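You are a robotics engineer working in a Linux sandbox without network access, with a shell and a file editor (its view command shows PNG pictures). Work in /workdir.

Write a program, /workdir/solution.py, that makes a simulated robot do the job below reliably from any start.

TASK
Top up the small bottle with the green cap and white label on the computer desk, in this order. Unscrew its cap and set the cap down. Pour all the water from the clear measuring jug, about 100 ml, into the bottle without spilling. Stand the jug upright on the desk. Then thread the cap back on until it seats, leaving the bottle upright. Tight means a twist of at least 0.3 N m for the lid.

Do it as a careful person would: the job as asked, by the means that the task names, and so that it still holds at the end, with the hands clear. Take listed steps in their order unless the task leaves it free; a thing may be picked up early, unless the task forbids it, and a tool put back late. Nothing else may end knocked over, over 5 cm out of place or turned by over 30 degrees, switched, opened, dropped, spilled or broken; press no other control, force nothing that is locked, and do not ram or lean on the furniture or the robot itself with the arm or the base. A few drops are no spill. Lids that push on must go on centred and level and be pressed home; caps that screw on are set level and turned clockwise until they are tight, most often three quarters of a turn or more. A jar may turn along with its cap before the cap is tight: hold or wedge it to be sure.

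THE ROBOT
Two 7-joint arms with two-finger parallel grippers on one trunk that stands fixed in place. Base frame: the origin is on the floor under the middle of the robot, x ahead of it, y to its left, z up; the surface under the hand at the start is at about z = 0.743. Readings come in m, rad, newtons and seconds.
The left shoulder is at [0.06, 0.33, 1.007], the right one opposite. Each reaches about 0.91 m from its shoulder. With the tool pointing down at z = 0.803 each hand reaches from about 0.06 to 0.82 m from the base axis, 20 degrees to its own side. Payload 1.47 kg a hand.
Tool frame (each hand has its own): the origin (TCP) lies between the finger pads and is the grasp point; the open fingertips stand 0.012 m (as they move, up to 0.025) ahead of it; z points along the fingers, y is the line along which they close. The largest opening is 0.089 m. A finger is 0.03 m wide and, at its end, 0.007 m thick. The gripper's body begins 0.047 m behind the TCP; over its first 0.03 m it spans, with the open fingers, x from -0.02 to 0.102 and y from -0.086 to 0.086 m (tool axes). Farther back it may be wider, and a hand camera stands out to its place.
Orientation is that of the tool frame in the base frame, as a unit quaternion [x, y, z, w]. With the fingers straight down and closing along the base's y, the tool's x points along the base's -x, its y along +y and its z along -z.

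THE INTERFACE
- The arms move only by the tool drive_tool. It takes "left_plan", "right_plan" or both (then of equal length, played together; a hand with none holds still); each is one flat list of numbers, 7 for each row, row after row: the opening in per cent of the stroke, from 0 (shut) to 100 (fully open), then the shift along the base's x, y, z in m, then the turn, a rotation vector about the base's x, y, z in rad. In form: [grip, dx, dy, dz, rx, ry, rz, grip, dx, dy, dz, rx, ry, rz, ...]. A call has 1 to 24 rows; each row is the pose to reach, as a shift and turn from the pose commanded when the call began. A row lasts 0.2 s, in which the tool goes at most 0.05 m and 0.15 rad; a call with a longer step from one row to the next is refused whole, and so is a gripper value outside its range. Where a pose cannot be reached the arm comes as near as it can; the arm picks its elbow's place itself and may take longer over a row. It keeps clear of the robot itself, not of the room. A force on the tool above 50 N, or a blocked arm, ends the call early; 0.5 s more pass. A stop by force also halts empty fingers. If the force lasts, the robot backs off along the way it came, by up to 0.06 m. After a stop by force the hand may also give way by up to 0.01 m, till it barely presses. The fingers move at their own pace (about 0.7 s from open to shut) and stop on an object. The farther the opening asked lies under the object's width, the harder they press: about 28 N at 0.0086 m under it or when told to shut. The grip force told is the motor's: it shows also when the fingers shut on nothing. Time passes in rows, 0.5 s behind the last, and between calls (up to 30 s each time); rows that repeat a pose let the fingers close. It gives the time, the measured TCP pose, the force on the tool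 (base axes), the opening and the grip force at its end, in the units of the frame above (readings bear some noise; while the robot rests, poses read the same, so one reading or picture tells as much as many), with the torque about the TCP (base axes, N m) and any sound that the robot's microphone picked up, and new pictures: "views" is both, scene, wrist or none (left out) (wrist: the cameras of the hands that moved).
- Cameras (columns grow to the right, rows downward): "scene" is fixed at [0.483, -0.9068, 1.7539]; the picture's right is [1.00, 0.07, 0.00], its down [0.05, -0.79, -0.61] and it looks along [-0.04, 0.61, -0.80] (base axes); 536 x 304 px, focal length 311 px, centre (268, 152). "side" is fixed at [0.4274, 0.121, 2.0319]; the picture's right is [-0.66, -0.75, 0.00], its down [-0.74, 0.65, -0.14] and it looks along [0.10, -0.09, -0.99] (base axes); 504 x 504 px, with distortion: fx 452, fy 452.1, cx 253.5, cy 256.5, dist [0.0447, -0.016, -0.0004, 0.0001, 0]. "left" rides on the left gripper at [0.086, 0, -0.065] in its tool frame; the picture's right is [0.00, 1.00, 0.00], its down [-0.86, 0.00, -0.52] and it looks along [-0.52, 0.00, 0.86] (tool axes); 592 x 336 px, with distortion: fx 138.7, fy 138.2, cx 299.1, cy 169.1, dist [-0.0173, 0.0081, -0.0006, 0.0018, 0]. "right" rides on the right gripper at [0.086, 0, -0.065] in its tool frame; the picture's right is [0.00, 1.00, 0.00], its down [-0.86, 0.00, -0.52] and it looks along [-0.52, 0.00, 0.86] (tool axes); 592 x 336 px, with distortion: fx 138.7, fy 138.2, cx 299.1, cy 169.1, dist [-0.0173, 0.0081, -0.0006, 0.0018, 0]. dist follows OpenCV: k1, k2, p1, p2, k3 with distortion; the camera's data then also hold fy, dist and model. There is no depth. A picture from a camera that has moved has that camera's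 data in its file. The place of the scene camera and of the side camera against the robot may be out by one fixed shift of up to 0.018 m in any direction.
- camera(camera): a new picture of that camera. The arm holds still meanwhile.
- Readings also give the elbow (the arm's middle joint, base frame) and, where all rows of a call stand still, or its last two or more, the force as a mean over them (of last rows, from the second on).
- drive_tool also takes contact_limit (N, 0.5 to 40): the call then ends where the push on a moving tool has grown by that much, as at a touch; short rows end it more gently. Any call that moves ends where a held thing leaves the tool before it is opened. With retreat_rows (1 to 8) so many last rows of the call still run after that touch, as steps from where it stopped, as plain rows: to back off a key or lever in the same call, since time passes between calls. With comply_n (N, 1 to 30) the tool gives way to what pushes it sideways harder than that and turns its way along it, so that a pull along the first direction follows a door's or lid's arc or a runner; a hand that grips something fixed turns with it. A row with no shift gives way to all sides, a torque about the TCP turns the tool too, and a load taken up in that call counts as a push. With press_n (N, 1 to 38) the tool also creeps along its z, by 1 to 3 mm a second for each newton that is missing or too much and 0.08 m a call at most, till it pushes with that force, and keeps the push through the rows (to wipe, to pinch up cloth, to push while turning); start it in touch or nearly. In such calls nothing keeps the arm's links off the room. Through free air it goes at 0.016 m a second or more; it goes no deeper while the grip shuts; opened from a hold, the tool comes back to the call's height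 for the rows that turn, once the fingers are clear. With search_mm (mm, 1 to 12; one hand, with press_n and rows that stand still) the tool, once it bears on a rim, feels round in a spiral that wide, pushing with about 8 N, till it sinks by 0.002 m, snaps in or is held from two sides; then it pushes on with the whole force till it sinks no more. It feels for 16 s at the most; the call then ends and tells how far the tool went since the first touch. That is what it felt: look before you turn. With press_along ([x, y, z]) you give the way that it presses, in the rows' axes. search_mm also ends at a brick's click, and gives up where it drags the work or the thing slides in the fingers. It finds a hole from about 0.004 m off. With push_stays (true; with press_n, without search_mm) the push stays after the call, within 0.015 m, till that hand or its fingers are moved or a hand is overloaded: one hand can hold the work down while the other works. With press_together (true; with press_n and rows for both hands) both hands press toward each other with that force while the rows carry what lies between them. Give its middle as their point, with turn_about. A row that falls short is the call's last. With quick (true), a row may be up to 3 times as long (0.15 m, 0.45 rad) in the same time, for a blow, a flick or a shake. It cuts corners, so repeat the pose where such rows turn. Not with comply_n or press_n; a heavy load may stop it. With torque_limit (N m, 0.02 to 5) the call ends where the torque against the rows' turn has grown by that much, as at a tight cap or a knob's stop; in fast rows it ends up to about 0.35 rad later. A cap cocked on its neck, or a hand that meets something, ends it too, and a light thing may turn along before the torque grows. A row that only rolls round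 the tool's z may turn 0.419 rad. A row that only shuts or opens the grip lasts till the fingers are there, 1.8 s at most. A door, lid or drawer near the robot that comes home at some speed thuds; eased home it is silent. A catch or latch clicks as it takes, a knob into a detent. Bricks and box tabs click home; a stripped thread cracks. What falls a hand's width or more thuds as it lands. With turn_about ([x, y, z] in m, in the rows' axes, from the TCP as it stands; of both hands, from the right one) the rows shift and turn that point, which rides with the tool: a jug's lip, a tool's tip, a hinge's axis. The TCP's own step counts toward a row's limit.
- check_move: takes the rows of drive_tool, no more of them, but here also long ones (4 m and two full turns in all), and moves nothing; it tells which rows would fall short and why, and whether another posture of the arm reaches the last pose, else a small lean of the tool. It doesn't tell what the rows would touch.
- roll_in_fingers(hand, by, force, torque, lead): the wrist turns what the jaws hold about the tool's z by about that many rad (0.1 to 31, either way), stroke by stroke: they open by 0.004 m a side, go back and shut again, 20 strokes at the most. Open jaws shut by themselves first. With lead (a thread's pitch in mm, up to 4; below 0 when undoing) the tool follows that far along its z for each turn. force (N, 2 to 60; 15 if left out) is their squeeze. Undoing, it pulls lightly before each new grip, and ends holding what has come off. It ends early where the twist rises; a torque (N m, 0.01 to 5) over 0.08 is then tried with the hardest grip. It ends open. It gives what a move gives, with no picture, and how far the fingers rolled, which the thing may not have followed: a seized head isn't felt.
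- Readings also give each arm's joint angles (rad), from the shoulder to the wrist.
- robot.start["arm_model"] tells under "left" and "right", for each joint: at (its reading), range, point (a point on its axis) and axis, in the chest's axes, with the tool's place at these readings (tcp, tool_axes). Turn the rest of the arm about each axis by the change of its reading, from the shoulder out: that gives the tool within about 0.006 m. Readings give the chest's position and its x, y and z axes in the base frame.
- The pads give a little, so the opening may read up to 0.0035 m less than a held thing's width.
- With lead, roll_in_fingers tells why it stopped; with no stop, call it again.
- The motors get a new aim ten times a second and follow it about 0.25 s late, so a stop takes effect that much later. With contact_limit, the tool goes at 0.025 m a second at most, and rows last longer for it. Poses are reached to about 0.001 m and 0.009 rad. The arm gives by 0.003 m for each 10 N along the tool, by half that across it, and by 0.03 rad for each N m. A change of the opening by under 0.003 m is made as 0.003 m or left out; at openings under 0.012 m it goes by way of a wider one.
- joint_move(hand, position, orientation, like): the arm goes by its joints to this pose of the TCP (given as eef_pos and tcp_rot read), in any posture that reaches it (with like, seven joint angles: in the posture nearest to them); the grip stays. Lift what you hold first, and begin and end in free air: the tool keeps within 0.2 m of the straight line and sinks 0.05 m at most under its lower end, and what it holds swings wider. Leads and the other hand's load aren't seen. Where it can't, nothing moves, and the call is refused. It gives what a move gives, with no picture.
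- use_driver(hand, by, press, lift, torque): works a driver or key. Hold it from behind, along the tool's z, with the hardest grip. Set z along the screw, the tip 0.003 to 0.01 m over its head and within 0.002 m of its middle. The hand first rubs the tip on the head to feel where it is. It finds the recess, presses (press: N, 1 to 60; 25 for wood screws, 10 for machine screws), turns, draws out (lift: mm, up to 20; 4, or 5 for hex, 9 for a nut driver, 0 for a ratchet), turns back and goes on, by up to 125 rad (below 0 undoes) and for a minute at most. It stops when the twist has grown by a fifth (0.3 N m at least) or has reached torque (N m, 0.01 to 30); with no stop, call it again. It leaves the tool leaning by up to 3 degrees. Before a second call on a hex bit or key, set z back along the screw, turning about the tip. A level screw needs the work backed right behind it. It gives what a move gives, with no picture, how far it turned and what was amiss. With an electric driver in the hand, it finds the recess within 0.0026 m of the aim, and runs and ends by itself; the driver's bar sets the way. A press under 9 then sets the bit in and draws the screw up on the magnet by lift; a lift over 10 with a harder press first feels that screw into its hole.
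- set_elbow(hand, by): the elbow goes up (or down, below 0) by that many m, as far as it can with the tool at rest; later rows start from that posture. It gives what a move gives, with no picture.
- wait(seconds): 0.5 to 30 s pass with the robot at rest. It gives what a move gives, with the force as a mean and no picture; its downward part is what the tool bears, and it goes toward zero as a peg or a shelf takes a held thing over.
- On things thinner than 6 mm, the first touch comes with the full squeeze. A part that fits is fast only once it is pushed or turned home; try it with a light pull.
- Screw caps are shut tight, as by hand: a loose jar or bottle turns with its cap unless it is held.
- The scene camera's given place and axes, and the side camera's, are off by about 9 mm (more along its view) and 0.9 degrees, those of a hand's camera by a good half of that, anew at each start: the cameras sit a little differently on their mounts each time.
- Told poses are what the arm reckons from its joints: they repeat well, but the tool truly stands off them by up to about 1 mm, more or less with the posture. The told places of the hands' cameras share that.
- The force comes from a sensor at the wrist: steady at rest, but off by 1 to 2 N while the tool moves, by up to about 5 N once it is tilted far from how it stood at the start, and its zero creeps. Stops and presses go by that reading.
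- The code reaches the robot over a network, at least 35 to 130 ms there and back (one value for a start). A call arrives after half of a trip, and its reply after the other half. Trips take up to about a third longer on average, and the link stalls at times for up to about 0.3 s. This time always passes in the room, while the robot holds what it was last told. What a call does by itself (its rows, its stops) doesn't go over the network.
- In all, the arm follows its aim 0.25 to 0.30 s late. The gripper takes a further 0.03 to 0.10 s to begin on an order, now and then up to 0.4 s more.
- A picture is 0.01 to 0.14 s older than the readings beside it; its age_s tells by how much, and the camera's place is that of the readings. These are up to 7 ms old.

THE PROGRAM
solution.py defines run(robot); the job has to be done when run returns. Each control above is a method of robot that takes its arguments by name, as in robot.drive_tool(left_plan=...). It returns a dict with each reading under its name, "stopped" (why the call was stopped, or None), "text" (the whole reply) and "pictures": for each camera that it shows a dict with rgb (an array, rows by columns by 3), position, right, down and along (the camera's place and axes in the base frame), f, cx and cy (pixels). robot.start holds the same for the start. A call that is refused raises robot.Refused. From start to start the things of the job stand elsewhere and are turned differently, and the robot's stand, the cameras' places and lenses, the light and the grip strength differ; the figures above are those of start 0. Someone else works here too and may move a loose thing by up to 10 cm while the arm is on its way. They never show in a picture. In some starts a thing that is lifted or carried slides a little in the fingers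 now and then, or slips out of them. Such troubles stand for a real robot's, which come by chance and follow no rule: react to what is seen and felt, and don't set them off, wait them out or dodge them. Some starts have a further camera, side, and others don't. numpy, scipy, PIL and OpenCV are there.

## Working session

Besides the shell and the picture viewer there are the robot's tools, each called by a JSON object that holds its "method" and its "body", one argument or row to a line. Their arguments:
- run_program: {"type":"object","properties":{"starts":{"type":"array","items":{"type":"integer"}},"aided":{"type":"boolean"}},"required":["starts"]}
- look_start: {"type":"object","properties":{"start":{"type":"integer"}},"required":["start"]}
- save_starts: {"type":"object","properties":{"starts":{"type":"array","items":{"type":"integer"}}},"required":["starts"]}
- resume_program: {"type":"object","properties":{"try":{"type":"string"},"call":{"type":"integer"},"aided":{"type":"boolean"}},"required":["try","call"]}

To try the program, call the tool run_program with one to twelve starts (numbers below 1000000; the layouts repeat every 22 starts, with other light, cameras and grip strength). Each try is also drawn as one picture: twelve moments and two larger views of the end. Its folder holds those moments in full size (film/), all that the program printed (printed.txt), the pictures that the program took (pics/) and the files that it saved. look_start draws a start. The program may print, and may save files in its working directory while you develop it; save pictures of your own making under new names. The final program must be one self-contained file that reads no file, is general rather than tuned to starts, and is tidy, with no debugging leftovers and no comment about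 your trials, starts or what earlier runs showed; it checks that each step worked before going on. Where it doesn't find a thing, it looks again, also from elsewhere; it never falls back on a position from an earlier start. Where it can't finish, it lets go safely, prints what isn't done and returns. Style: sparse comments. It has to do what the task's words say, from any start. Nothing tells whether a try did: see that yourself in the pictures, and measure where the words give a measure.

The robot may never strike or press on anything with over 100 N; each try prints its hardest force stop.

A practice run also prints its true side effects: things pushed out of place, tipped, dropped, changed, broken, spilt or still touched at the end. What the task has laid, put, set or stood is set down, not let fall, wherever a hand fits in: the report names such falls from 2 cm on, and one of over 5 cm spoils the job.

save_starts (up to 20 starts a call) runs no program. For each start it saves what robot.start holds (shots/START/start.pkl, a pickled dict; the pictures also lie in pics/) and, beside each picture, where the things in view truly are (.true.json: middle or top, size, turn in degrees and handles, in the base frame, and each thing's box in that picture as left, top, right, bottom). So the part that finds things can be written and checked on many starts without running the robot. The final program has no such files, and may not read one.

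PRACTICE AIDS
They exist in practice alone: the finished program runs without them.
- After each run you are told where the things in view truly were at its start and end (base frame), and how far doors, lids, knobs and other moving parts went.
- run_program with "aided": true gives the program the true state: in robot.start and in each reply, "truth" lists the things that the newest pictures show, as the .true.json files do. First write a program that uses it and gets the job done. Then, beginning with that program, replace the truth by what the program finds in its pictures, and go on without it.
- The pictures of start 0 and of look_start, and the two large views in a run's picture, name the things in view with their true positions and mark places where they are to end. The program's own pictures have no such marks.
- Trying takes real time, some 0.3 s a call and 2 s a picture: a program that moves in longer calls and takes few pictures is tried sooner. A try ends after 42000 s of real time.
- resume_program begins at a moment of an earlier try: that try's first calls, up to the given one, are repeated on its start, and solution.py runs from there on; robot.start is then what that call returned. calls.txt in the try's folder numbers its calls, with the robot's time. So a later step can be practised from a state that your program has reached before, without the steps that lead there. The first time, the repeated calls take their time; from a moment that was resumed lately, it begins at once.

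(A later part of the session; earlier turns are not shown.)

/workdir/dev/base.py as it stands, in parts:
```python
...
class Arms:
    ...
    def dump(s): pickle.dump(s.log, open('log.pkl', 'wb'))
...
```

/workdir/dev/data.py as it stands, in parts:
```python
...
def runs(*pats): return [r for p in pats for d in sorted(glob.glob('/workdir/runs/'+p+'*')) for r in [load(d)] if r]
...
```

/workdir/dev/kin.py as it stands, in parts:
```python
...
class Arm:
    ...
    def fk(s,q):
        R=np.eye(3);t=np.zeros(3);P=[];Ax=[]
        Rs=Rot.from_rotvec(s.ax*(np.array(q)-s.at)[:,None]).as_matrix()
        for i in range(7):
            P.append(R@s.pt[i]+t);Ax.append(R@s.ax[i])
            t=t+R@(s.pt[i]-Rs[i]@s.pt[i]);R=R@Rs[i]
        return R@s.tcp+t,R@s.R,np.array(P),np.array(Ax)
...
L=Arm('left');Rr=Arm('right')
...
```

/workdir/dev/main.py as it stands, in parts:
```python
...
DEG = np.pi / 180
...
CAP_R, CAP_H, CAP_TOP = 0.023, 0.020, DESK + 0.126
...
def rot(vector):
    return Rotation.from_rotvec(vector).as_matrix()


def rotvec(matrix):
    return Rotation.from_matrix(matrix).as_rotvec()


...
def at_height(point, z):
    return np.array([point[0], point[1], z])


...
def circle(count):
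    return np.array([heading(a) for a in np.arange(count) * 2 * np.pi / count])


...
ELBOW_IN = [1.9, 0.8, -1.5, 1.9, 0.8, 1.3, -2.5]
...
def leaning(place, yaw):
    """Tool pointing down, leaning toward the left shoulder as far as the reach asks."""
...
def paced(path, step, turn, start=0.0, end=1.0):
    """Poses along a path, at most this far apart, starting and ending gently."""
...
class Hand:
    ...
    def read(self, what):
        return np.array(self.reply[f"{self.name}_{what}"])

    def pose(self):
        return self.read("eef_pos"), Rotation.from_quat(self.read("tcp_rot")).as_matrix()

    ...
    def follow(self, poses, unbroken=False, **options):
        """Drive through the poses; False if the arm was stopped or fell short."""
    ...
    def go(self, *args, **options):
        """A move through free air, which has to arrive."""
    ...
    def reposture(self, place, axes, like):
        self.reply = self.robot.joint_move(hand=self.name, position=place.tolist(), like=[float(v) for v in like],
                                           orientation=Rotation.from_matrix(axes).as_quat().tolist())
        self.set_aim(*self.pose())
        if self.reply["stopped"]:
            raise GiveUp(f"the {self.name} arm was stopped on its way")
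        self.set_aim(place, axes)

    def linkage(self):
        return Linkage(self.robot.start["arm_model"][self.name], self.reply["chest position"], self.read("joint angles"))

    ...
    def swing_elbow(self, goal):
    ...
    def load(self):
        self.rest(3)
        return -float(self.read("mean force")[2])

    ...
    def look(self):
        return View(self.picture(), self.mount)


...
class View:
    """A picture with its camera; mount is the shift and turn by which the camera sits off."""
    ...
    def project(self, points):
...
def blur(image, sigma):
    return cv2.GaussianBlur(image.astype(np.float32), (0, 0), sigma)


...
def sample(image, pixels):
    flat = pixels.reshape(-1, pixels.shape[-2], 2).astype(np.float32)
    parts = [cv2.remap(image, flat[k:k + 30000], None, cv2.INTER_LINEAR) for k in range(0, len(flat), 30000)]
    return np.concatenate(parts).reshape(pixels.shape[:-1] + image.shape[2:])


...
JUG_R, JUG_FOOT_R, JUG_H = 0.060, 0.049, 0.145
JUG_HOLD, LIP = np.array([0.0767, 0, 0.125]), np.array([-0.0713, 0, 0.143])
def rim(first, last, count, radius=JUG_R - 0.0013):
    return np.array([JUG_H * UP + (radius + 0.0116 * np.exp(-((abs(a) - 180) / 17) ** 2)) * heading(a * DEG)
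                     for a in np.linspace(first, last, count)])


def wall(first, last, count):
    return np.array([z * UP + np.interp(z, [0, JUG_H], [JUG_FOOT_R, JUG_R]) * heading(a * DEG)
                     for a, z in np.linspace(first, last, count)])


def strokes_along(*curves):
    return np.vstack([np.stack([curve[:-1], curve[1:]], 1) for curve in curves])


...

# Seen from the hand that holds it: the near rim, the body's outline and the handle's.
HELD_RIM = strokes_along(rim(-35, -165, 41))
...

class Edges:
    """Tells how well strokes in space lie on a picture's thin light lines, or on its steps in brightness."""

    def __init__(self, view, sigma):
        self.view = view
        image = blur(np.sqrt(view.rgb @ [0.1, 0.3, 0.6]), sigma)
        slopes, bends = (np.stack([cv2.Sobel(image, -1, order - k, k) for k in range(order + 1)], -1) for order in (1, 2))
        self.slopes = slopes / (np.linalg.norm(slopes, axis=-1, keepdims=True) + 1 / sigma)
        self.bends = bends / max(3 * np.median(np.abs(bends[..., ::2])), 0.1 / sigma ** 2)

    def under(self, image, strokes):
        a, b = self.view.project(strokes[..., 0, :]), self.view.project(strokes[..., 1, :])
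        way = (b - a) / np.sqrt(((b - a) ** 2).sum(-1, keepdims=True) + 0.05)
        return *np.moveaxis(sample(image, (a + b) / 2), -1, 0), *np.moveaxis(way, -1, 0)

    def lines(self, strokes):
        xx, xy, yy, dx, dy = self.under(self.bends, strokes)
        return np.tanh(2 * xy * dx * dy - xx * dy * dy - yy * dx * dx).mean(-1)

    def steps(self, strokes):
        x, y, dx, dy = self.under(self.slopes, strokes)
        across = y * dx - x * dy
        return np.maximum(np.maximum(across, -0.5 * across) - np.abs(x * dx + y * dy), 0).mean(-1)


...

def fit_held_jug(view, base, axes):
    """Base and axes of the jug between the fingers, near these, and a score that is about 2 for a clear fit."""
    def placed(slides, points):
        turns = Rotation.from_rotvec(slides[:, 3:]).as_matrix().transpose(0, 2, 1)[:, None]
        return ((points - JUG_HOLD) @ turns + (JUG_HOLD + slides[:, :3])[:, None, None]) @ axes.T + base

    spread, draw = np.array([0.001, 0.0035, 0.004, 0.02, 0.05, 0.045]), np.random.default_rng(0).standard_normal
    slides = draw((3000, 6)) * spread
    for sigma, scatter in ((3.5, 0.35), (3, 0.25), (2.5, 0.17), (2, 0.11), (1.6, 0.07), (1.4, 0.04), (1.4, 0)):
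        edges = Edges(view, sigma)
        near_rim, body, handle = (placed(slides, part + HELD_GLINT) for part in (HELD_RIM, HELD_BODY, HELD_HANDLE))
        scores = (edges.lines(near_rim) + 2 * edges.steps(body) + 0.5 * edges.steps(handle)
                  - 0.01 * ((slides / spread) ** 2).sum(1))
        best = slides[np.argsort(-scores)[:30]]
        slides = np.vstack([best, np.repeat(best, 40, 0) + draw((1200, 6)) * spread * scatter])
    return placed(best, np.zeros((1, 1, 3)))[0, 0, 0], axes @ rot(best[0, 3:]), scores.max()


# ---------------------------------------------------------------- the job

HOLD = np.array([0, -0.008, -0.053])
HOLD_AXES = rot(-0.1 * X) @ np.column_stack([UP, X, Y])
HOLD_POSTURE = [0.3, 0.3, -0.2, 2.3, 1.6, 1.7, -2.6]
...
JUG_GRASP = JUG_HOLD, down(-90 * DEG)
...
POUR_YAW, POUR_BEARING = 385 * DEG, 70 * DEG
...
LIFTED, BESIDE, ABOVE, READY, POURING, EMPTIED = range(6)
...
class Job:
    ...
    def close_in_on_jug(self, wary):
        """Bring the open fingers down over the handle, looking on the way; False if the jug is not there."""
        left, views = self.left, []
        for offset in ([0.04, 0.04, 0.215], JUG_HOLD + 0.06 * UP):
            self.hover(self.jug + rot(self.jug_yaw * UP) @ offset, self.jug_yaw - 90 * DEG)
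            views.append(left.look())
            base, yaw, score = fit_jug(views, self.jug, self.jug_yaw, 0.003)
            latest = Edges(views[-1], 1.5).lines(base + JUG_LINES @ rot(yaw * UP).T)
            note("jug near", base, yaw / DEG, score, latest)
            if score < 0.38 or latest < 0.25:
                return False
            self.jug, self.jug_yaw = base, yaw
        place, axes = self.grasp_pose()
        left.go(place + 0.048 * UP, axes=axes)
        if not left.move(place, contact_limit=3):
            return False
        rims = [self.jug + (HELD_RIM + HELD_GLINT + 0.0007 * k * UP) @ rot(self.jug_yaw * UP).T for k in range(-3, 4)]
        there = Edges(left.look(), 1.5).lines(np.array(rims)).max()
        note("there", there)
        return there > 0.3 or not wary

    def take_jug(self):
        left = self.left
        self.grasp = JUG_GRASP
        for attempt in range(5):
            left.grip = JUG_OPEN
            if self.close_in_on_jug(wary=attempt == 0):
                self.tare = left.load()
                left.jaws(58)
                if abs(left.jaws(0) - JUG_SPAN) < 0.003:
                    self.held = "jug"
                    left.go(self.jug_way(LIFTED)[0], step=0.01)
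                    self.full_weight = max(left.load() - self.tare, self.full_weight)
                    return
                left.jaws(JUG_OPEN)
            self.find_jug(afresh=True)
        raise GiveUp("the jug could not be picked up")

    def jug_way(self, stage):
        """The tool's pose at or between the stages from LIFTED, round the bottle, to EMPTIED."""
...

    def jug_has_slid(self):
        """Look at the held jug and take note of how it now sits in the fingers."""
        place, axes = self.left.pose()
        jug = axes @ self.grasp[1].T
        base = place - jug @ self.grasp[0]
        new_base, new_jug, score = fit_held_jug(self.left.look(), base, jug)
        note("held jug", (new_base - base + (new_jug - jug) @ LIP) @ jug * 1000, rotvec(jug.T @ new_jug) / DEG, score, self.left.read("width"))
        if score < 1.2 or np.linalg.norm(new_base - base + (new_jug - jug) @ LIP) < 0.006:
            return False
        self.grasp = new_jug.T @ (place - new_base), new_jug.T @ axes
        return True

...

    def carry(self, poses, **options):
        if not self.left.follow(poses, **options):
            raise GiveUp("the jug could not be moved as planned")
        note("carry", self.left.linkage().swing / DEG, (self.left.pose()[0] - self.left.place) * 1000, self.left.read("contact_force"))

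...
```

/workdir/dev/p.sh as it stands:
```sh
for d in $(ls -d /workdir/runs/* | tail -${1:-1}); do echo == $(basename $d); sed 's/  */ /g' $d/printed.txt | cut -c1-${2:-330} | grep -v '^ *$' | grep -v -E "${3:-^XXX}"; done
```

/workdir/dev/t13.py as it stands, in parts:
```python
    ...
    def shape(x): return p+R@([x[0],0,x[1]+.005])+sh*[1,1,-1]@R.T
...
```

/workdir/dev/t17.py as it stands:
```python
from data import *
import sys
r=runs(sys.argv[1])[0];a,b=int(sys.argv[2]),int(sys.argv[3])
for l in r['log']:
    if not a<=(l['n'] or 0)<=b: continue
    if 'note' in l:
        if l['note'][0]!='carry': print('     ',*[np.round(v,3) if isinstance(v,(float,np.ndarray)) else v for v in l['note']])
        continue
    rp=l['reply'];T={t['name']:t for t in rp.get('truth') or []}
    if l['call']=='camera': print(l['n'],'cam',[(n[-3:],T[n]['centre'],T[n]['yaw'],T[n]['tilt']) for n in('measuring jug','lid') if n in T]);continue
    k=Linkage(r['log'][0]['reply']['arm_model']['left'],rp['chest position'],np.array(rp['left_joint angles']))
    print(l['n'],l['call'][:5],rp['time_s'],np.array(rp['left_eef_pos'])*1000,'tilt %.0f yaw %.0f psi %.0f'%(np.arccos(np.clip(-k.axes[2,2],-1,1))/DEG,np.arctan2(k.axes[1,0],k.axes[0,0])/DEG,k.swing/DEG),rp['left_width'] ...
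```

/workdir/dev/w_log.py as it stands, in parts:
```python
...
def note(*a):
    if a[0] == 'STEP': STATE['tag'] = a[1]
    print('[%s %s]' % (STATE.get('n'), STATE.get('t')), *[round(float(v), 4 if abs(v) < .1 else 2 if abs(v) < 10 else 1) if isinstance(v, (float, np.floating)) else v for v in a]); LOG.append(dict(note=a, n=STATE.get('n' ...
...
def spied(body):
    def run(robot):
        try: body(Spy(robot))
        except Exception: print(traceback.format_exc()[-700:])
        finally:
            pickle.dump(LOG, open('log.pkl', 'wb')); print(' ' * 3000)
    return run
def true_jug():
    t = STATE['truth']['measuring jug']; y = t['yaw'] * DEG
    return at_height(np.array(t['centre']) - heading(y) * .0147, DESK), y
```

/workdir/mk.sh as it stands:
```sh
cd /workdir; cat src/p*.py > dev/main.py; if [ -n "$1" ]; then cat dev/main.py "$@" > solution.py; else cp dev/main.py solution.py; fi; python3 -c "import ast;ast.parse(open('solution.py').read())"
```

View /workdir/view/a.png

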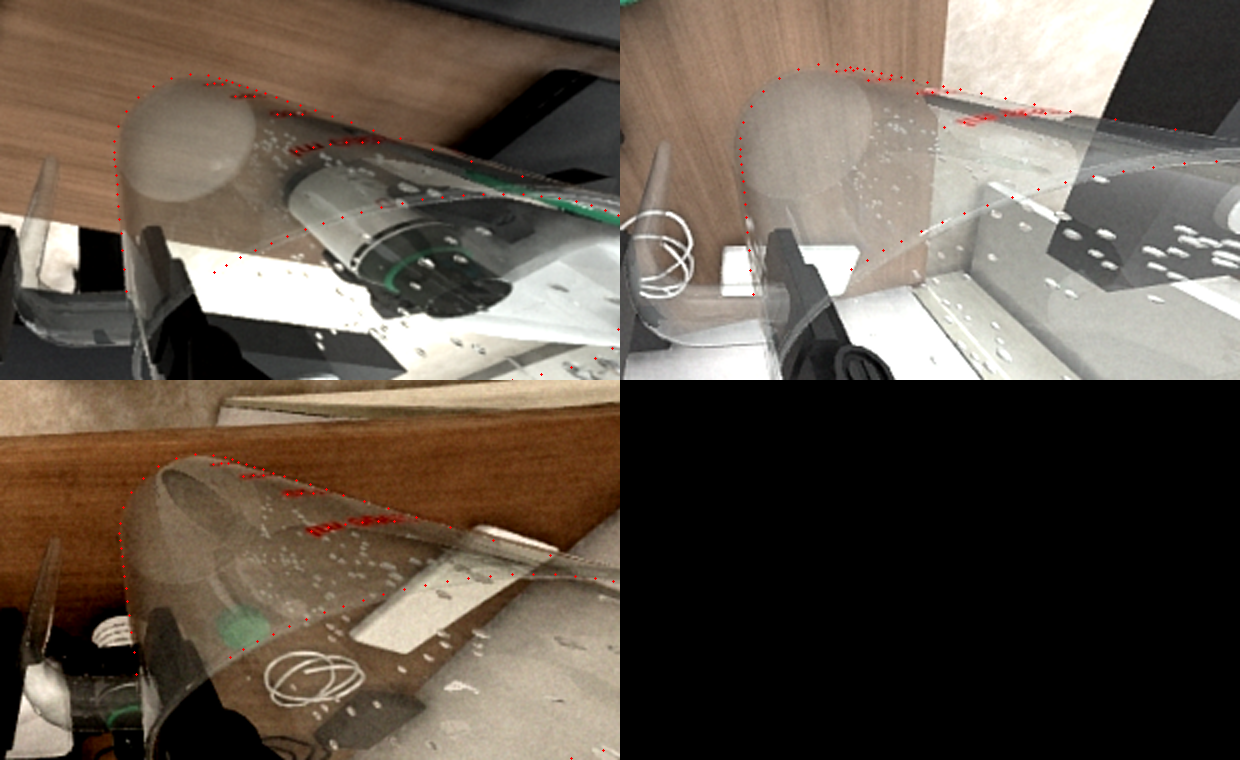

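```bash
cd /workdir && python3 - <<'E'
p='src/p4_jug.py';s=open(p).read()
a=s.index("# Seen from the hand that holds it");b=s.index("class Edges:")
s=s[:a]+'''# Seen from the hand that holds it: the near rim, the body's outline, the red scale and the blanks beside that.
GLINT = np.array([0, -0.001, 0.0015])
HELD_RIM = GLINT + strokes_along(rim(-35, -165, 41))
HELD_BODY = GLINT + strokes_along(wall((8, 0.125), (8, 0), 13), wall((8, 0), (-105, 0), 9),
                                  wall((-105, 0), (-105, 0.14), 19), rim(-115, -255, 29, JUG_R))
SCALE = (-70.5, 0.121), (-79.5, 0.0935), (-79.5, 0.064), (-79.5, 0.033)
MARKS = np.vstack([wall((a, z), (-91, z), int(a + 93) // 2) for a, z in SCALE])
BLANKS = np.vstack([wall((a + 2, z), (a + 12, z), 6) for a, z in SCALE]
                   + [wall((-70, z), (-84, z), 6) for z in (0.114, 0.127)])


def redness(rgb):
    """Small red marks, whatever lies behind them."""
    red = np.log(blur(rgb, 0.7) + 12) @ [1, -2, 1]
    return np.tanh(5 * cv2.morphologyEx(red, cv2.MORPH_TOPHAT, np.ones((11, 5), np.uint8)))


'''+s[b:]
a=s.index("def fit_held_jug")
s=s[:a]+'''def fit_held_jug(view, base, axes):
    """Base and axes of the jug between the fingers, near these, and whether its scale was seen there."""
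    def placed(slides, points):
        turns = Rotation.from_rotvec(slides[:, 3:]).as_matrix().transpose(0, 2, 1)
        slid = (points.reshape(-1, 3) - JUG_HOLD) @ turns + JUG_HOLD + slides[:, None, :3]
        return (slid @ axes.T + base).reshape(-1, *points.shape)

    spread, draw = np.array([0.0007, 0.0025, 0.005, 0.015, 0.06, 0.02]), np.random.default_rng(0).standard_normal
    slides, red = draw((3000, 6)) * spread, redness(view.rgb)
    for sigma, scatter in ((3, 0.35), (2.5, 0.25), (2, 0.17), (1.7, 0.11), (1.5, 0.07), (1.4, 0.04), (1.4, 0)):
        edges, soft = Edges(view, sigma), blur(red, sigma - 0.9)
        on, off = (sample(soft, view.project(placed(slides, part))).mean(1) for part in (MARKS, BLANKS))
        scores = (on - off + 0.4 * edges.lines(placed(slides, HELD_RIM)) + 0.8 * edges.steps(placed(slides, HELD_BODY))
                  - 0.003 * ((slides / spread) ** 2).sum(1))
        best = slides[np.argsort(-scores)[:30]]
        slides = np.vstack([best, np.repeat(best, 40, 0) + draw((1200, 6)) * spread * scatter])
    note("marks", float((on - off)[scores.argmax()]))
    return placed(best, np.zeros(3))[0], axes @ rot(best[0, 3:]), (on - off)[scores.argmax()] > 0.18

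'''
open(p,'w').write(s)
p='src/p6_job.py';s=open(p).read()
a=s.index("        rims = [self.jug + (HELD_RIM");b=s.index("    def take_jug")
s=s[:a]+'''        miss, _ = self.see_grasp()
        return miss < 0.008 or not wary

'''+s[b:]
a=s.index("    def jug_has_slid");b=s.index("    def carry(self")
s=s[:a]+'''    def see_grasp(self):
        """How far the lip of the jug between the fingers is from where it should be, and the grasp as it is."""
        place, axes = self.left.pose()
        jug = axes @ self.grasp[1].T
        base = place - jug @ self.grasp[0]
        new_base, new_jug, seen = fit_held_jug(self.left.look(), base, jug)
        note("held jug", (new_base - base + (new_jug - jug) @ LIP) @ jug * 1000, rotvec(jug.T @ new_jug) / DEG, seen, self.left.read("width"))
        if not seen:
            return np.inf, self.grasp
        return np.linalg.norm(new_base - base + (new_jug - jug) @ LIP), (new_jug.T @ (place - new_base), new_jug.T @ axes)

    def make_up_for_slides(self, stage):
        for _ in range(3):
            miss, grasp = self.see_grasp()
            if miss < 0.005:
                return
            self.grasp = grasp
            place, axes = self.jug_way(stage)
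            self.left.go(place, axes=axes, step=0.005, turn=0.025)

'''+s[b:]
open(p,'w').write(s)
E
sh mk.sh dev/w_log.py dev/w_run.py; cd dev; cat > t27.py <<'E'
from data import *
import main
S=[];main.note=lambda *a:S.append(a[1])
M=[];N=[];W=[]
for r in runs('019','020'):
    for l in r['log']:
        if 'call' in l and 'left_eef_pos' in l['reply']: rp=l['reply']
        if l.get('call')=='camera': v=View(l['reply']['pictures']['left'],r['mount'])
        if l.get('note',[0])[0] in('there','cap','stood'):
            p=np.array(rp['left_eef_pos']);R=Rotation.from_quat(rp['left_tcp_rot']).as_matrix();J=R@JUG_GRASP[1].T;o=p-J@JUG_HOLD
            b,a,s=fit_held_jug(v,o,J)
            if l['note'][0]=='there':
                M.append((S[-1]*100,np.linalg.norm(b-o+(a-J)@LIP)*1000))
                for d in([.015,0,0],[0,.015,0],[0,-.015,0],[-.015,0,0]):
                    b,a,s=fit_held_jug(v,o+J@d,J);W.append(np.linalg.norm(b-o-J@d+(a-J)@LIP)*1000 if s else 99)
            else: N.append(S[-1]*100)
print(np.sort(np.array(M),0).T,np.sort(N)[-8:],np.sort(W)[:12])
E
python3 t27.py; cd ..; for s in 56 62 45 65 46; do echo == $s; sed 's/  */ /g' runs/020_start$s/printed.txt | sed -n '/there/,/weights/p' | grep -E 'swing|carry|cross|STEP|!!' | sed -E 's/^\[([0-9]+) [0-9.]+\] /\1:/; s/ \[.*//' | tr '\n' '|' | sed 's/.*24\.0 2[0-9.]*|\([0-9]*:carry[^S]*STEP\)/\1/'; echo; done; cd dev; python3 t17.py 020_start56 69 78 q | sed 's/  */ /g'
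```

```text
[[43.3 44.9 47.3 48.2 49.  52.6 52.7 54.1 54.1 54.5 54.7 55.4 59.2 62.  65.4 65.9 66.3 66.8 67.8 70.7 71.6 72.9 75.2 77.9]
 [ 0.3  0.8  0.9  1.   1.1  1.5  1.5  1.5  1.6  1.6  1.8  1.8  1.9  2.   2.   2.   2.1  2.1  2.1  2.3  2.7  2.8  4.  14.1]] [ 5.4  5.5  5.5  5.9  5.9  6.2  7.4 11.2] [ 7.5  7.6  9.6 10.3 10.6 13.3 13.9 14.9 15.1 15.6 15.6 16.2]
== 56
70:carry 32.2|73:carry 8.46|73:STEP stand the emptied jug on the desk|74:carry 3.12|74:cross 3.12|76:swing 11.5 24.0 20.6|77:carry 16.1|78:swing 16.1 46.1 45.2|79:carry 31.0|80:swing 31.0 51.4 51.6|81:carry 28.7|82:carry 36.0|
== 62
96:carry 29.4|99:carry 11.1|99:STEP stand the emptied jug on the desk|100:carry 5.55|100:cross 5.55|102:swing 11.3 24.0 20.5|103:carry 16.2|104:swing 16.2 46.2 44.3|105:carry 30.0|106:swing 30.0 50.4 48.0|107:carry 28.8|109:carry 63.3|
== 45
69:carry 33.0|72:carry 65.2|72:STEP stand the emptied jug on the desk|73:carry 51.7|74:carry 41.8|75:carry 28.8|76:swing 28.8 51.1 51.2|77:carry 31.6|78:swing 31.6 50.9 48.4|79:carry 50.3|
== 65
96:carry 33.4|99:carry 25.2|99:STEP stand the emptied jug on the desk|100:carry 12.8|101:swing 12.8 24.0 22.2|102:carry 11.9|103:swing 11.9 48.9 48.3|104:carry 27.4|105:swing 27.4 53.5 52.7|106:carry 19.7|107:swing 19.7 55.8 54.1|108:carry 35.8|
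== 46
72:carry 34.6|75:carry 36.7|75:STEP stand the emptied jug on the desk|76:carry 20.7|77:swing 20.7 24.0 23.3|78:carry 13.3|79:swing 13.3 46.9 47.3|80:carry 24.8|81:swing 24.8 56.0 55.1|82:carry 20.7|83:swing 20.7 24.4 23.3|85:swing 62.6 39.7 38.8|86:carry 47.4|
69 cam []
 held jug [-0.9 0.2 -1.7] [0.1 0.2 0.2] 1.966 0.05
70 drive 117.0 [578.9 -77.6 984.1] tilt 57 yaw -65 psi 32 0.0495 [-0.5, -0.2, -2.5] [0.0, 0.3, -0.1] [ 1.6 0.7 -0.9 1.6 -0.6 0.9 0.1]
71 cam []
 held jug [-0.8 0.1 -1.3] [ 0. 0.2 -0.4] 2.078 0.05
72 drive 123.1 [ 506.4 -111.6 1018.3] tilt 91 yaw -65 psi 50 0.0495 [-0.9, -0.4, -1.7] [-0.2, 0.3, 0.1] [ 2. 1. -1.1 1.7 -0.9 1.1 0.5]
73 drive 129.2 [ 443.3 -141.4 1008.3] tilt 118 yaw -65 psi 8 0.0495 [-1.4, -0.3, -1.6] [-0.1, 0.1, -0.1] [ 1.4 0.9 -0.2 1.5 -1.7 1.9 0.8]
 STEP stand the emptied jug on the desk
74 drive 131.0 [ 505.4 -112.6 1017.9] tilt 91 yaw -65 psi 3 0.0495 [-1.3, -0.3, -1.4] [-0.6, -0.3, 0.5] [ 1.3 0.6 -0.1 1.6 -1.5 1.6 0.7]
 cross 3.116
75 joint 132.1 [ 506.1 -112. 1018.4] tilt 91 yaw -65 psi 12 0.0495 [-1.2, -0.2, -1.7] [-0.2, 0.1, 0.1] [ 1.4 0.6 -0.3 1.6 -1.4 1.5 0.7]
76 set_e 133.2 [ 505.5 -112.1 1017.6] tilt 91 yaw -65 psi 21 0.0495 [-0.7, -0.3, -1.5] [-0.5, 0.0, -0.1] [ 1.6 0.7 -0.6 1.6 -1.3 1.4 0.6]
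 swing 11.509 24.0 20.619
77 drive 134.8 [ 543.9 -93.7 1007.1] tilt 74 yaw -65 psi 16 0.0495 [-0.8, -0.4, -1.3] [-0.4, -0.3, 0.5] [ 1.5 0.6 -0.5 1.6 -1.2 1.2 0.5]
78 set_e 136.1 [ 544.4 -94.6 1007.3] tilt 74 yaw -65 psi 45 0.0495 [-0.9, -0.4, -1.6] [0.1, 0.0, 0.1] [ 1.9 0.9 -1.1 1.7 -0.7 0.9 0.3]
 swing 16.117 46.083 45.218
```

```bash
cd /workdir && cat > dev/w_psi.py <<'E'

def body(robot):
    job = Job(robot); left, right = job.left, job.right
    job.bottle = top = at_height(np.array(STATE['truth']['lid']['centre']), CAP_TOP); job.jug, job.jug_yaw = true_jug(); job.jug_yaw = POUR_YAW
    right.reposture(top + HOLD + [0, -0.17, 0.15], HOLD_AXES, HOLD_POSTURE)
    right.go(top + HOLD + [0, -0.1, 0.02]); right.go(top + HOLD + [0, -0.002, 0.003], step=.01)
    over = top + [0.02, 0.03, 0.16]
    left.reposture(over, leaning(over, 200 * DEG), ELBOW_IN)
    left.go(over, POUR_YAW - 90 * DEG)
    p, a = job.jug_way(ABOVE); left.go(p, axes=a)
    for drop in (0, -0.06):
        if drop: right.reply = robot.set_elbow(hand='right', by=drop)
        print('right elbow', right.read('elbow'))
        for psi in (24, 14, 8):
            left.swing_elbow(psi * DEG); out = []
            left.swing_elbow(psi * DEG)
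            for s in np.arange(2.25, 5.01, .25):
                left.follow([job.jug_way(x) for x in np.linspace(s - .25, s, 4)[1:]], unbroken=True); out.append(round(left.linkage().swing / DEG))
            print('PSI', psi, out)
            left.follow(paced(job.jug_way, .025, .12, 5, 2), unbroken=True)
run = spied(body)
E
sh mk.sh dev/w_log.py dev/w_psi.py
```

```text
(no output)
```

{"method": "run_program", "body": {
  "starts": [12,21],
  "aided": true
}}

```text
start 12: the program ran to its end; ended at 31 s after 22 calls; force stops 0; side effects: none; picture: runs/021_start12/film.png
truly, at the start (base frame, m): vitamin bottle middle [0.482, -0.124, 0.804], turned -85.0 degrees; measuring jug middle [0.548, 0.071, 0.815], turned 124.0 degrees; desk top top [0.72, -0.14, 0.743], turned 0.0 degrees; lid middle [0.482, -0.124, 0.859], turned -85.0 degrees; laptop lid middle [0.535, -0.345, 0.761], turned to -0.0 degrees (shut 0.0, open 112.0); laptop middle [0.538, -0.345, 0.749], turned -91.0 degrees; power bank middle [0.57, 0.28, 0.75], turned 70.0 degrees
truly, at the end (base frame, m): vitamin bottle middle [0.482, -0.124, 0.804], turned -85.0 degrees; measuring jug middle [0.548, 0.071, 0.815], turned 124.0 degrees; desk top top [0.72, -0.14, 0.743], turned 0.0 degrees; lid middle [0.482, -0.124, 0.859], turned -85.0 degrees; laptop lid middle [0.535, -0.345, 0.761], turned to -0.0 degrees (shut 0.0, open 112.0); laptop middle [0.538, -0.345, 0.749], turned -91.0 degrees; computer space key middle [0.685, -0.026, 0.76], slid to -0.0 (shut 0.0, open 0.003); computer m key middle [0.71, -0.073, 0.76], slid to -0.0 (shut 0.0, open 0.003); computer n key middle [0.709, -0.053, 0.76], slid to -0.0 (shut 0.0, open 0.003); computer number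 pad 0 key middle [0.712, -0.212, 0.76], slid to -0.0 (shut 0.0, open 0.003); computer b key middle [0.709, -0.033, 0.76], slid to -0.0 (shut 0.0, open 0.003); computer enter key middle [0.732, -0.145, 0.76], slid to -0.0 (shut 0.0, open 0.003); computer l key middle [0.731, -0.107, 0.76], slid to -0.0 (shut 0.0, open 0.003); computer keyboard middle [0.728, -0.1, 0.75], turned -89.0 degrees; computer k key middle [0.731, -0.087, 0.76], slid to -0.0 (shut 0.0, open 0.003); computer v key middle [0.708, -0.013, 0.76], slid to -0.0 (shut 0.0, open 0.003)
truly, parts that move: laptop lid turns from 0 (shut) to 112 (open) degrees: -0 at the start, -0 to -0 on the way, -0 at the end; computer number pad 0 key slides from 0 (shut) to 3 (open) mm: -0 at the start, -0 to -0 on the way, -0 at the end; computer number pad 3 key slides from 0 (shut) to 3 (open) mm: -0 at the start, -0 to -0 on the way, -0 at the end; computer number pad 2 key slides from 0 (shut) to 3 (open) mm: -0 at the start, -0 to -0 on the way, -0 at the end; computer number pad 1 key slides from 0 (shut) to 3 (open) mm: -0 at the start, -0 to -0 on the way, -0 at the end; computer number pad 6 key slides from 0 (shut) to 3 (open) mm: -0 at the start, -0 to -0 on the way, -0 at the end; computer number pad 5 key slides from 0 (shut) to 3 (open) mm: -0 at the start, -0 to -0 on the way, -0 at the end; computer number pad 4 key slides from 0 (shut) to 3 (open) mm: -0 at the start, -0 to -0 on the way, -0 at the end

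start 21: the program ran to its end; ended at 151 s after 104 calls; force stops 0; side effects: none; picture: runs/021_start21/film.png
truly, at the start (base frame, m): vitamin bottle middle [0.353, -0.03, 0.804], turned 103.0 degrees; measuring jug middle [0.424, 0.172, 0.815], turned -2.0 degrees; desk top top [0.62, -0.09, 0.743], turned 0.0 degrees; lid middle [0.353, -0.03, 0.859], turned 103.0 degrees
truly, at the end (base frame, m): vitamin bottle middle [0.353, -0.03, 0.804], turned 103.0 degrees; measuring jug middle [0.424, 0.172, 0.815], turned -2.0 degrees; desk top top [0.62, -0.09, 0.743], turned 0.0 degrees; lid middle [0.353, -0.03, 0.859], turned 103.0 degrees; computer space key middle [0.585, 0.024, 0.76], slid to -0.0 (shut 0.0, open 0.003); computer m key middle [0.61, -0.023, 0.76], slid to -0.0 (shut 0.0, open 0.003); computer n key middle [0.609, -0.003, 0.76], slid to -0.0 (shut 0.0, open 0.003); computer b key middle [0.609, 0.017, 0.76], slid to -0.0 (shut 0.0, open 0.003); computer v key middle [0.608, 0.037, 0.76], slid to -0.0 (shut 0.0, open 0.003); laptop lid middle [0.435, -0.295, 0.761], turned to -0.0 degrees (shut 0.0, open 112.0); computer c key middle [0.608, 0.057, 0.76], slid to -0.0 (shut 0.0, open 0.003); laptop middle [0.438, -0.295, 0.749], turned -91.0 degrees; computer x key middle [0.608, 0.077, 0.76], slid to -0.0 (shut 0.0, open 0.003); computer z key middle [0.607, 0.097, 0.76], slid to -0.0 (shut 0.0, open 0.003); computer keyboard middle [0.628, -0.05, 0.75], turned -89.0 degrees; computer k key middle [0.631, -0.037, 0.76], slid to -0.0 (shut 0.0, open 0.003)
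truly, parts that move: laptop lid turns from 0 (shut) to 112 (open) degrees: -0 at the start, -0 to -0 on the way, -0 at the end; computer number pad 0 key slides from 0 (shut) to 3 (open) mm: -0 at the start, -0 to -0 on the way, -0 at the end; computer number pad 3 key slides from 0 (shut) to 3 (open) mm: -0 at the start, -0 to -0 on the way, -0 at the end; computer number pad 2 key slides from 0 (shut) to 3 (open) mm: -0 at the start, -0 to -0 on the way, -0 at the end; computer number pad 1 key slides from 0 (shut) to 3 (open) mm: -0 at the start, -0 to -0 on the way, -0 at the end; computer enter key slides from 0 (shut) to 3 (open) mm: -0 at the start, -0 to -0 on the way, -0 at the end; computer number pad 6 key slides from 0 (shut) to 3 (open) mm: -0 at the start, -0 to -0 on the way, -0 at the end; computer number pad 5 key slides from 0 (shut) to 3 (open) mm: -0 at the start, -0 to -0 on the way, -0 at the end
```

```bash
cd /workdir; sh dev/p.sh 2 200 'swing|cross'
```

```text
== 021_start12
right elbow [ 0.277 -0.316 1.21 ]
[20 30.1] !! drive_tool ["left hand out of reach, approached as far as the arm can: row 1 (row 1: the arm would meet the robot's body; short by 0.004 m and 0.035 rad)"]
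[21 30.9] !! drive_tool ["left hand out of reach, approached as far as the arm can: row 1 (row 1: the arm would meet the robot's body; short by 0.022 m and 0.157 rad)"]
PSI 24 [28, 29, 30, 31, 35, 39, 43, 47, 51, 65, 65, 65]
low(paced(job.jug_way, .025, .12, 5, 2), unbroken=True)
 ~~~~~~~~~~~^^^^^^^^^^^^^^^^^^^^^^^^^^^^^^^^^^^^^^^^^^^^^^^^^^^^
 File "solution.py", line 169, in follow
 self.reply = self.robot.drive_tool(**{f"{self.name}_plan": plan}, **options)
 ~~~~~~~~~~~~~~~~~~~~~^^^^^^^^^^^^^^^^^^^^^^^^^^^^^^^^^^^^^^^^^^
 File "solution.py", line 1064, in call
 r = f(**kw); STATE['n'] += 1; STATE['t'] = r.get('time_s', STATE.get('t'))
 ~~~~~~~~~~~~^^
Refused: row 1 steps farther than a row can; nothing moved
== 021_start21
right elbow [ 0.226 -0.282 1.25 ]
PSI 24 [26, 28, 30, 31, 38, 45, 36, 41, 31, 30, 26, 24]
PSI 14 [13, 15, 17, 18, 24, 30, 36, 40, 31, 29, 26, 24]
PSI 8 [12, 13, 15, 17, 23, 29, 35, 39, 30, 29, 26, 24]
right elbow [ 0.243 -0.479 1.188]
PSI 24 [25, 27, 28, 30, 37, 44, 35, 39, 30, 29, 26, 25]
PSI 14 [13, 15, 16, 19, 24, 30, 36, 40, 30, 29, 26, 25]
PSI 8 [12, 14, 16, 18, 23, 30, 35, 39, 30, 29, 26, 24]
```

```bash
cd /workdir/dev; cat > t28.py <<'E'
from kin import *
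import glob
np.set_printoptions(precision=3,suppress=True,linewidth=200)
def pts(q):
    p,R,P,Ax=L.fk(q);k=P[5]+Ax[4]*.3425;return np.array([P[3],k,P[5],P[6]])
def logs(s): return [l for l in pickle.load(open(f'../runs/{s}/log.pkl','rb')) if 'call' in l and 'left_joint angles' in l['reply']]
from t3 import psi
B=[];A=[]
for s,ns in (('021_start21',None),('021_start12',[20]),('019_start8',[74]),('019_start9',[76]),('019_start11',[78]),('019_start6',[72]),('019_start10',[73]),('019_start4',[72]),('020_start46',[75])):
    ll=logs(s)
    if ns is None:
        i=[k for k,l in enumerate(ll) if np.array(Rotation.from_quat(l['reply']['left_tcp_rot']).as_matrix())[2,2]>.45][0];ns=[l['n'] for l in ll[i-5:i+1]]
    for l in ll:
        if l['n'] in ns: q=np.array(l['reply']['left_joint angles']);B.append(pts(q));print(s,l['n'],round(psi(q)),*(pts(q)[:3]*1000).astype(int))
for d in glob.glob('../runs/019*')+glob.glob('../runs/02[01]*'):
    A+=[pts(np.array(l['reply']['left_joint angles'])) for l in logs(d.split('/')[-1])]
A=np.array(A);B=np.array(B);pickle.dump((A,B),open('arm.pkl','wb'))
im=np.full((700,700,3),255,np.uint8);f=lambda p:(int(350-p[1]*1200),int(450-p[0]*1200))
for S,c in((A,(200,200,200)),(B,(0,0,255))):
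    for a in S:
        for u,v in zip(a[:2],a[1:3]): cv2.line(im,f(u),f(v),c,1)
cv2.circle(im,f([0,0]),4,(0,0,0),-1);cv2.circle(im,f([-.1,0]),4,(0,0,0),-1);cv2.imwrite('../view/a.png',im)
E
grep -q "import cv2" kin.py || sed -i '1a import cv2' t28.py; python3 t28.py | sed 's/  */ /g'
```

```text
Traceback (most recent call last):
  File "/workdir/dev/t28.py", line 13, in <module>
    i=[k for k,l in enumerate(ll) if np.array(Rotation.from_quat(l['reply']['left_tcp_rot']).as_matrix())[2,2]>.45][0];ns=[l['n'] for l in ll[i-5:i+1]]
                                              ^^^^^^^^
NameError: name 'Rotation' is not defined
```

View /workdir/view/a.png

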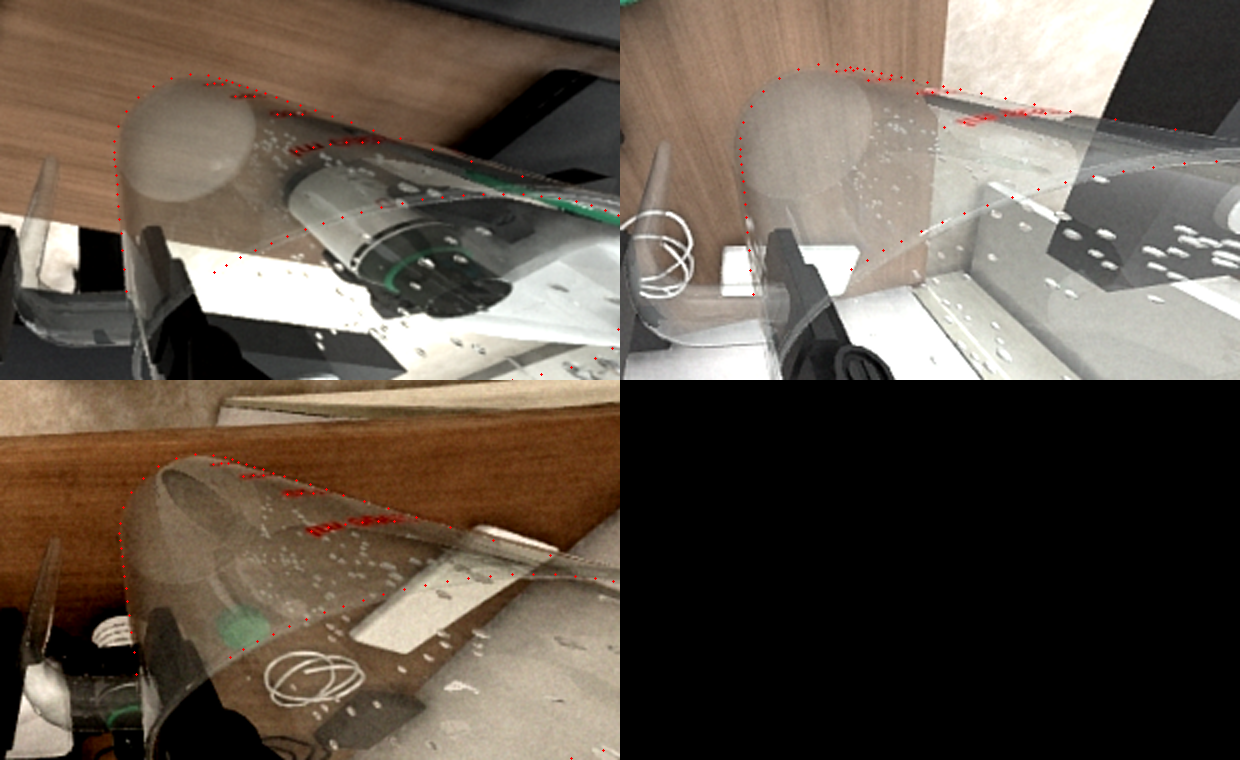

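```bash
cd /workdir/dev && sed -i '1a from scipy.spatial.transform import Rotation' t28.py; python3 t28.py | sed 's/  */ /g'
```

```text
021_start21 17 37 [ -58 183 1237] [ -67 121 1282] [ 154 -53 1088]
021_start21 18 41 [ -77 168 1216] [ -93 104 1255] [ 128 -68 1059]
021_start21 19 31 [ -46 164 1230] [ -59 100 1271] [ 111 -83 1038]
021_start21 20 30 [ -47 149 1218] [ -63 83 1255] [ 95 -94 1009]
021_start21 21 26 [ -35 134 1210] [ -51 67 1245] [ 82 -103 980]
021_start21 22 24 [ -30 116 1193] [ -46 47 1225] [ 72 -110 946]
021_start12 20 65 [ -30 55 1077] [ -60 -12 1098] [ 221 -172 989]
019_start8 74 35 [ -54 121 1186] [ -66 48 1209] [122 -68 949]
019_start9 76 36 [ -48 107 1171] [ -64 36 1198] [ 121 -101 946]
019_start11 78 43 [ -46 79 1128] [ -69 11 1156] [ 134 -148 932]
019_start6 72 52 [ -34 71 1119] [ -44 -3 1139] [223 -93 946]
019_start10 73 54 [ -52 72 1104] [ -74 0 1125] [ 184 -129 942]
019_start4 72 60 [ -68 76 1093] [ -89 2 1108] [ 189 -107 943]
020_start46 75 37 [ -51 111 1175] [ -66 39 1200] [126 -87 947]
```

```bash
cd /workdir/dev && cat > t29.py <<'E'
from kin import *
import glob
from t3 import psi
np.set_printoptions(precision=2,suppress=True,linewidth=200)
def logs(s): return [l for l in pickle.load(open(f'../runs/{s}/log.pkl','rb')) if 'call' in l and 'left_joint angles' in l['reply']]
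ll=logs('021_start21');print(np.array(ll[0]['reply']['arm_model']['left']['range']).T)
for l in ll[14:23]+logs('021_start12')[18:22]: q=np.array(l['reply']['left_joint angles']);print(l['n'],l['reply']['time_s'],round(psi(q)),q)
A,B=pickle.load(open('arm.pkl','rb'));K=A[:,1]
for z0,z1 in((1.,1.12),(1.12,1.16),(1.16,1.2),(1.2,1.24),(1.24,1.3)):
    k=K[(K[:,2]>z0)&(K[:,2]<z1)];d=np.hypot(k[:,0]+.19,k[:,1]);print(z0,(k[d.argmin()]*1000).astype(int),round(d.min(),3))
E
python3 t29.py; python3 -c "
import cv2,glob
f=sorted(glob.glob('/workdir/runs/021_start12/film/*'));print(len(f))
im=cv2.imread(f[11]);print(im.shape);h,w=im.shape[:2];cv2.imwrite('/workdir/view/a.png',cv2.resize(im[:int(h*.85),int(w*.05):int(w*.62)],(760,640),interpolation=cv2.INTER_CUBIC))"
```

```text
[[-3.05 -2.02 -3.05 -0.05 -3.05 -1.66 -3.05]
 [ 3.05  2.06  3.05  3.16  3.05  3.11  3.05]]
14 23.9 31 [ 2.46  0.52 -1.58  2.23 -0.66  0.79  0.25]
15 25.1 38 [ 2.51  0.63 -1.57  2.24 -0.69  0.84  0.33]
16 26.4 45 [ 2.55  0.75 -1.55  2.24 -0.72  0.89  0.4 ]
17 28.0 37 [ 2.53  0.63 -1.39  2.21 -0.95  1.11  0.61]
18 29.2 41 [ 2.52  0.73 -1.31  2.19 -0.97  1.2   0.67]
19 30.7 31 [ 2.38  0.62 -1.07  2.15 -1.12  1.44  0.79]
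20 32.2 30 [ 2.31  0.67 -0.95  2.12 -1.15  1.56  0.84]
21 33.7 26 [ 2.19  0.68 -0.77  2.08 -1.21  1.72  0.9 ]
22 35.2 24 [ 2.11  0.74 -0.64  2.04 -1.25  1.85  0.94]
18 27.8 51 [ 1.97  1.05 -1.11  1.64 -0.93  1.14  0.56]
19 29.3 65 [ 2.06  1.26 -1.25  1.64 -0.78  1.1   0.52]
20 30.1 65 [ 2.06  1.27 -1.25  1.64 -0.79  1.11  0.52]
21 30.9 65 [ 2.06  1.27 -1.25  1.64 -0.79  1.11  0.52]
1.0 [ -97   -2 1046] 0.093
1.12 [ -84    4 1123] 0.105
1.16 [ -87   43 1185] 0.111
1.2 [ -93   64 1211] 0.117
1.24 [ -98  103 1249] 0.138
12
(400, 640, 3)
```

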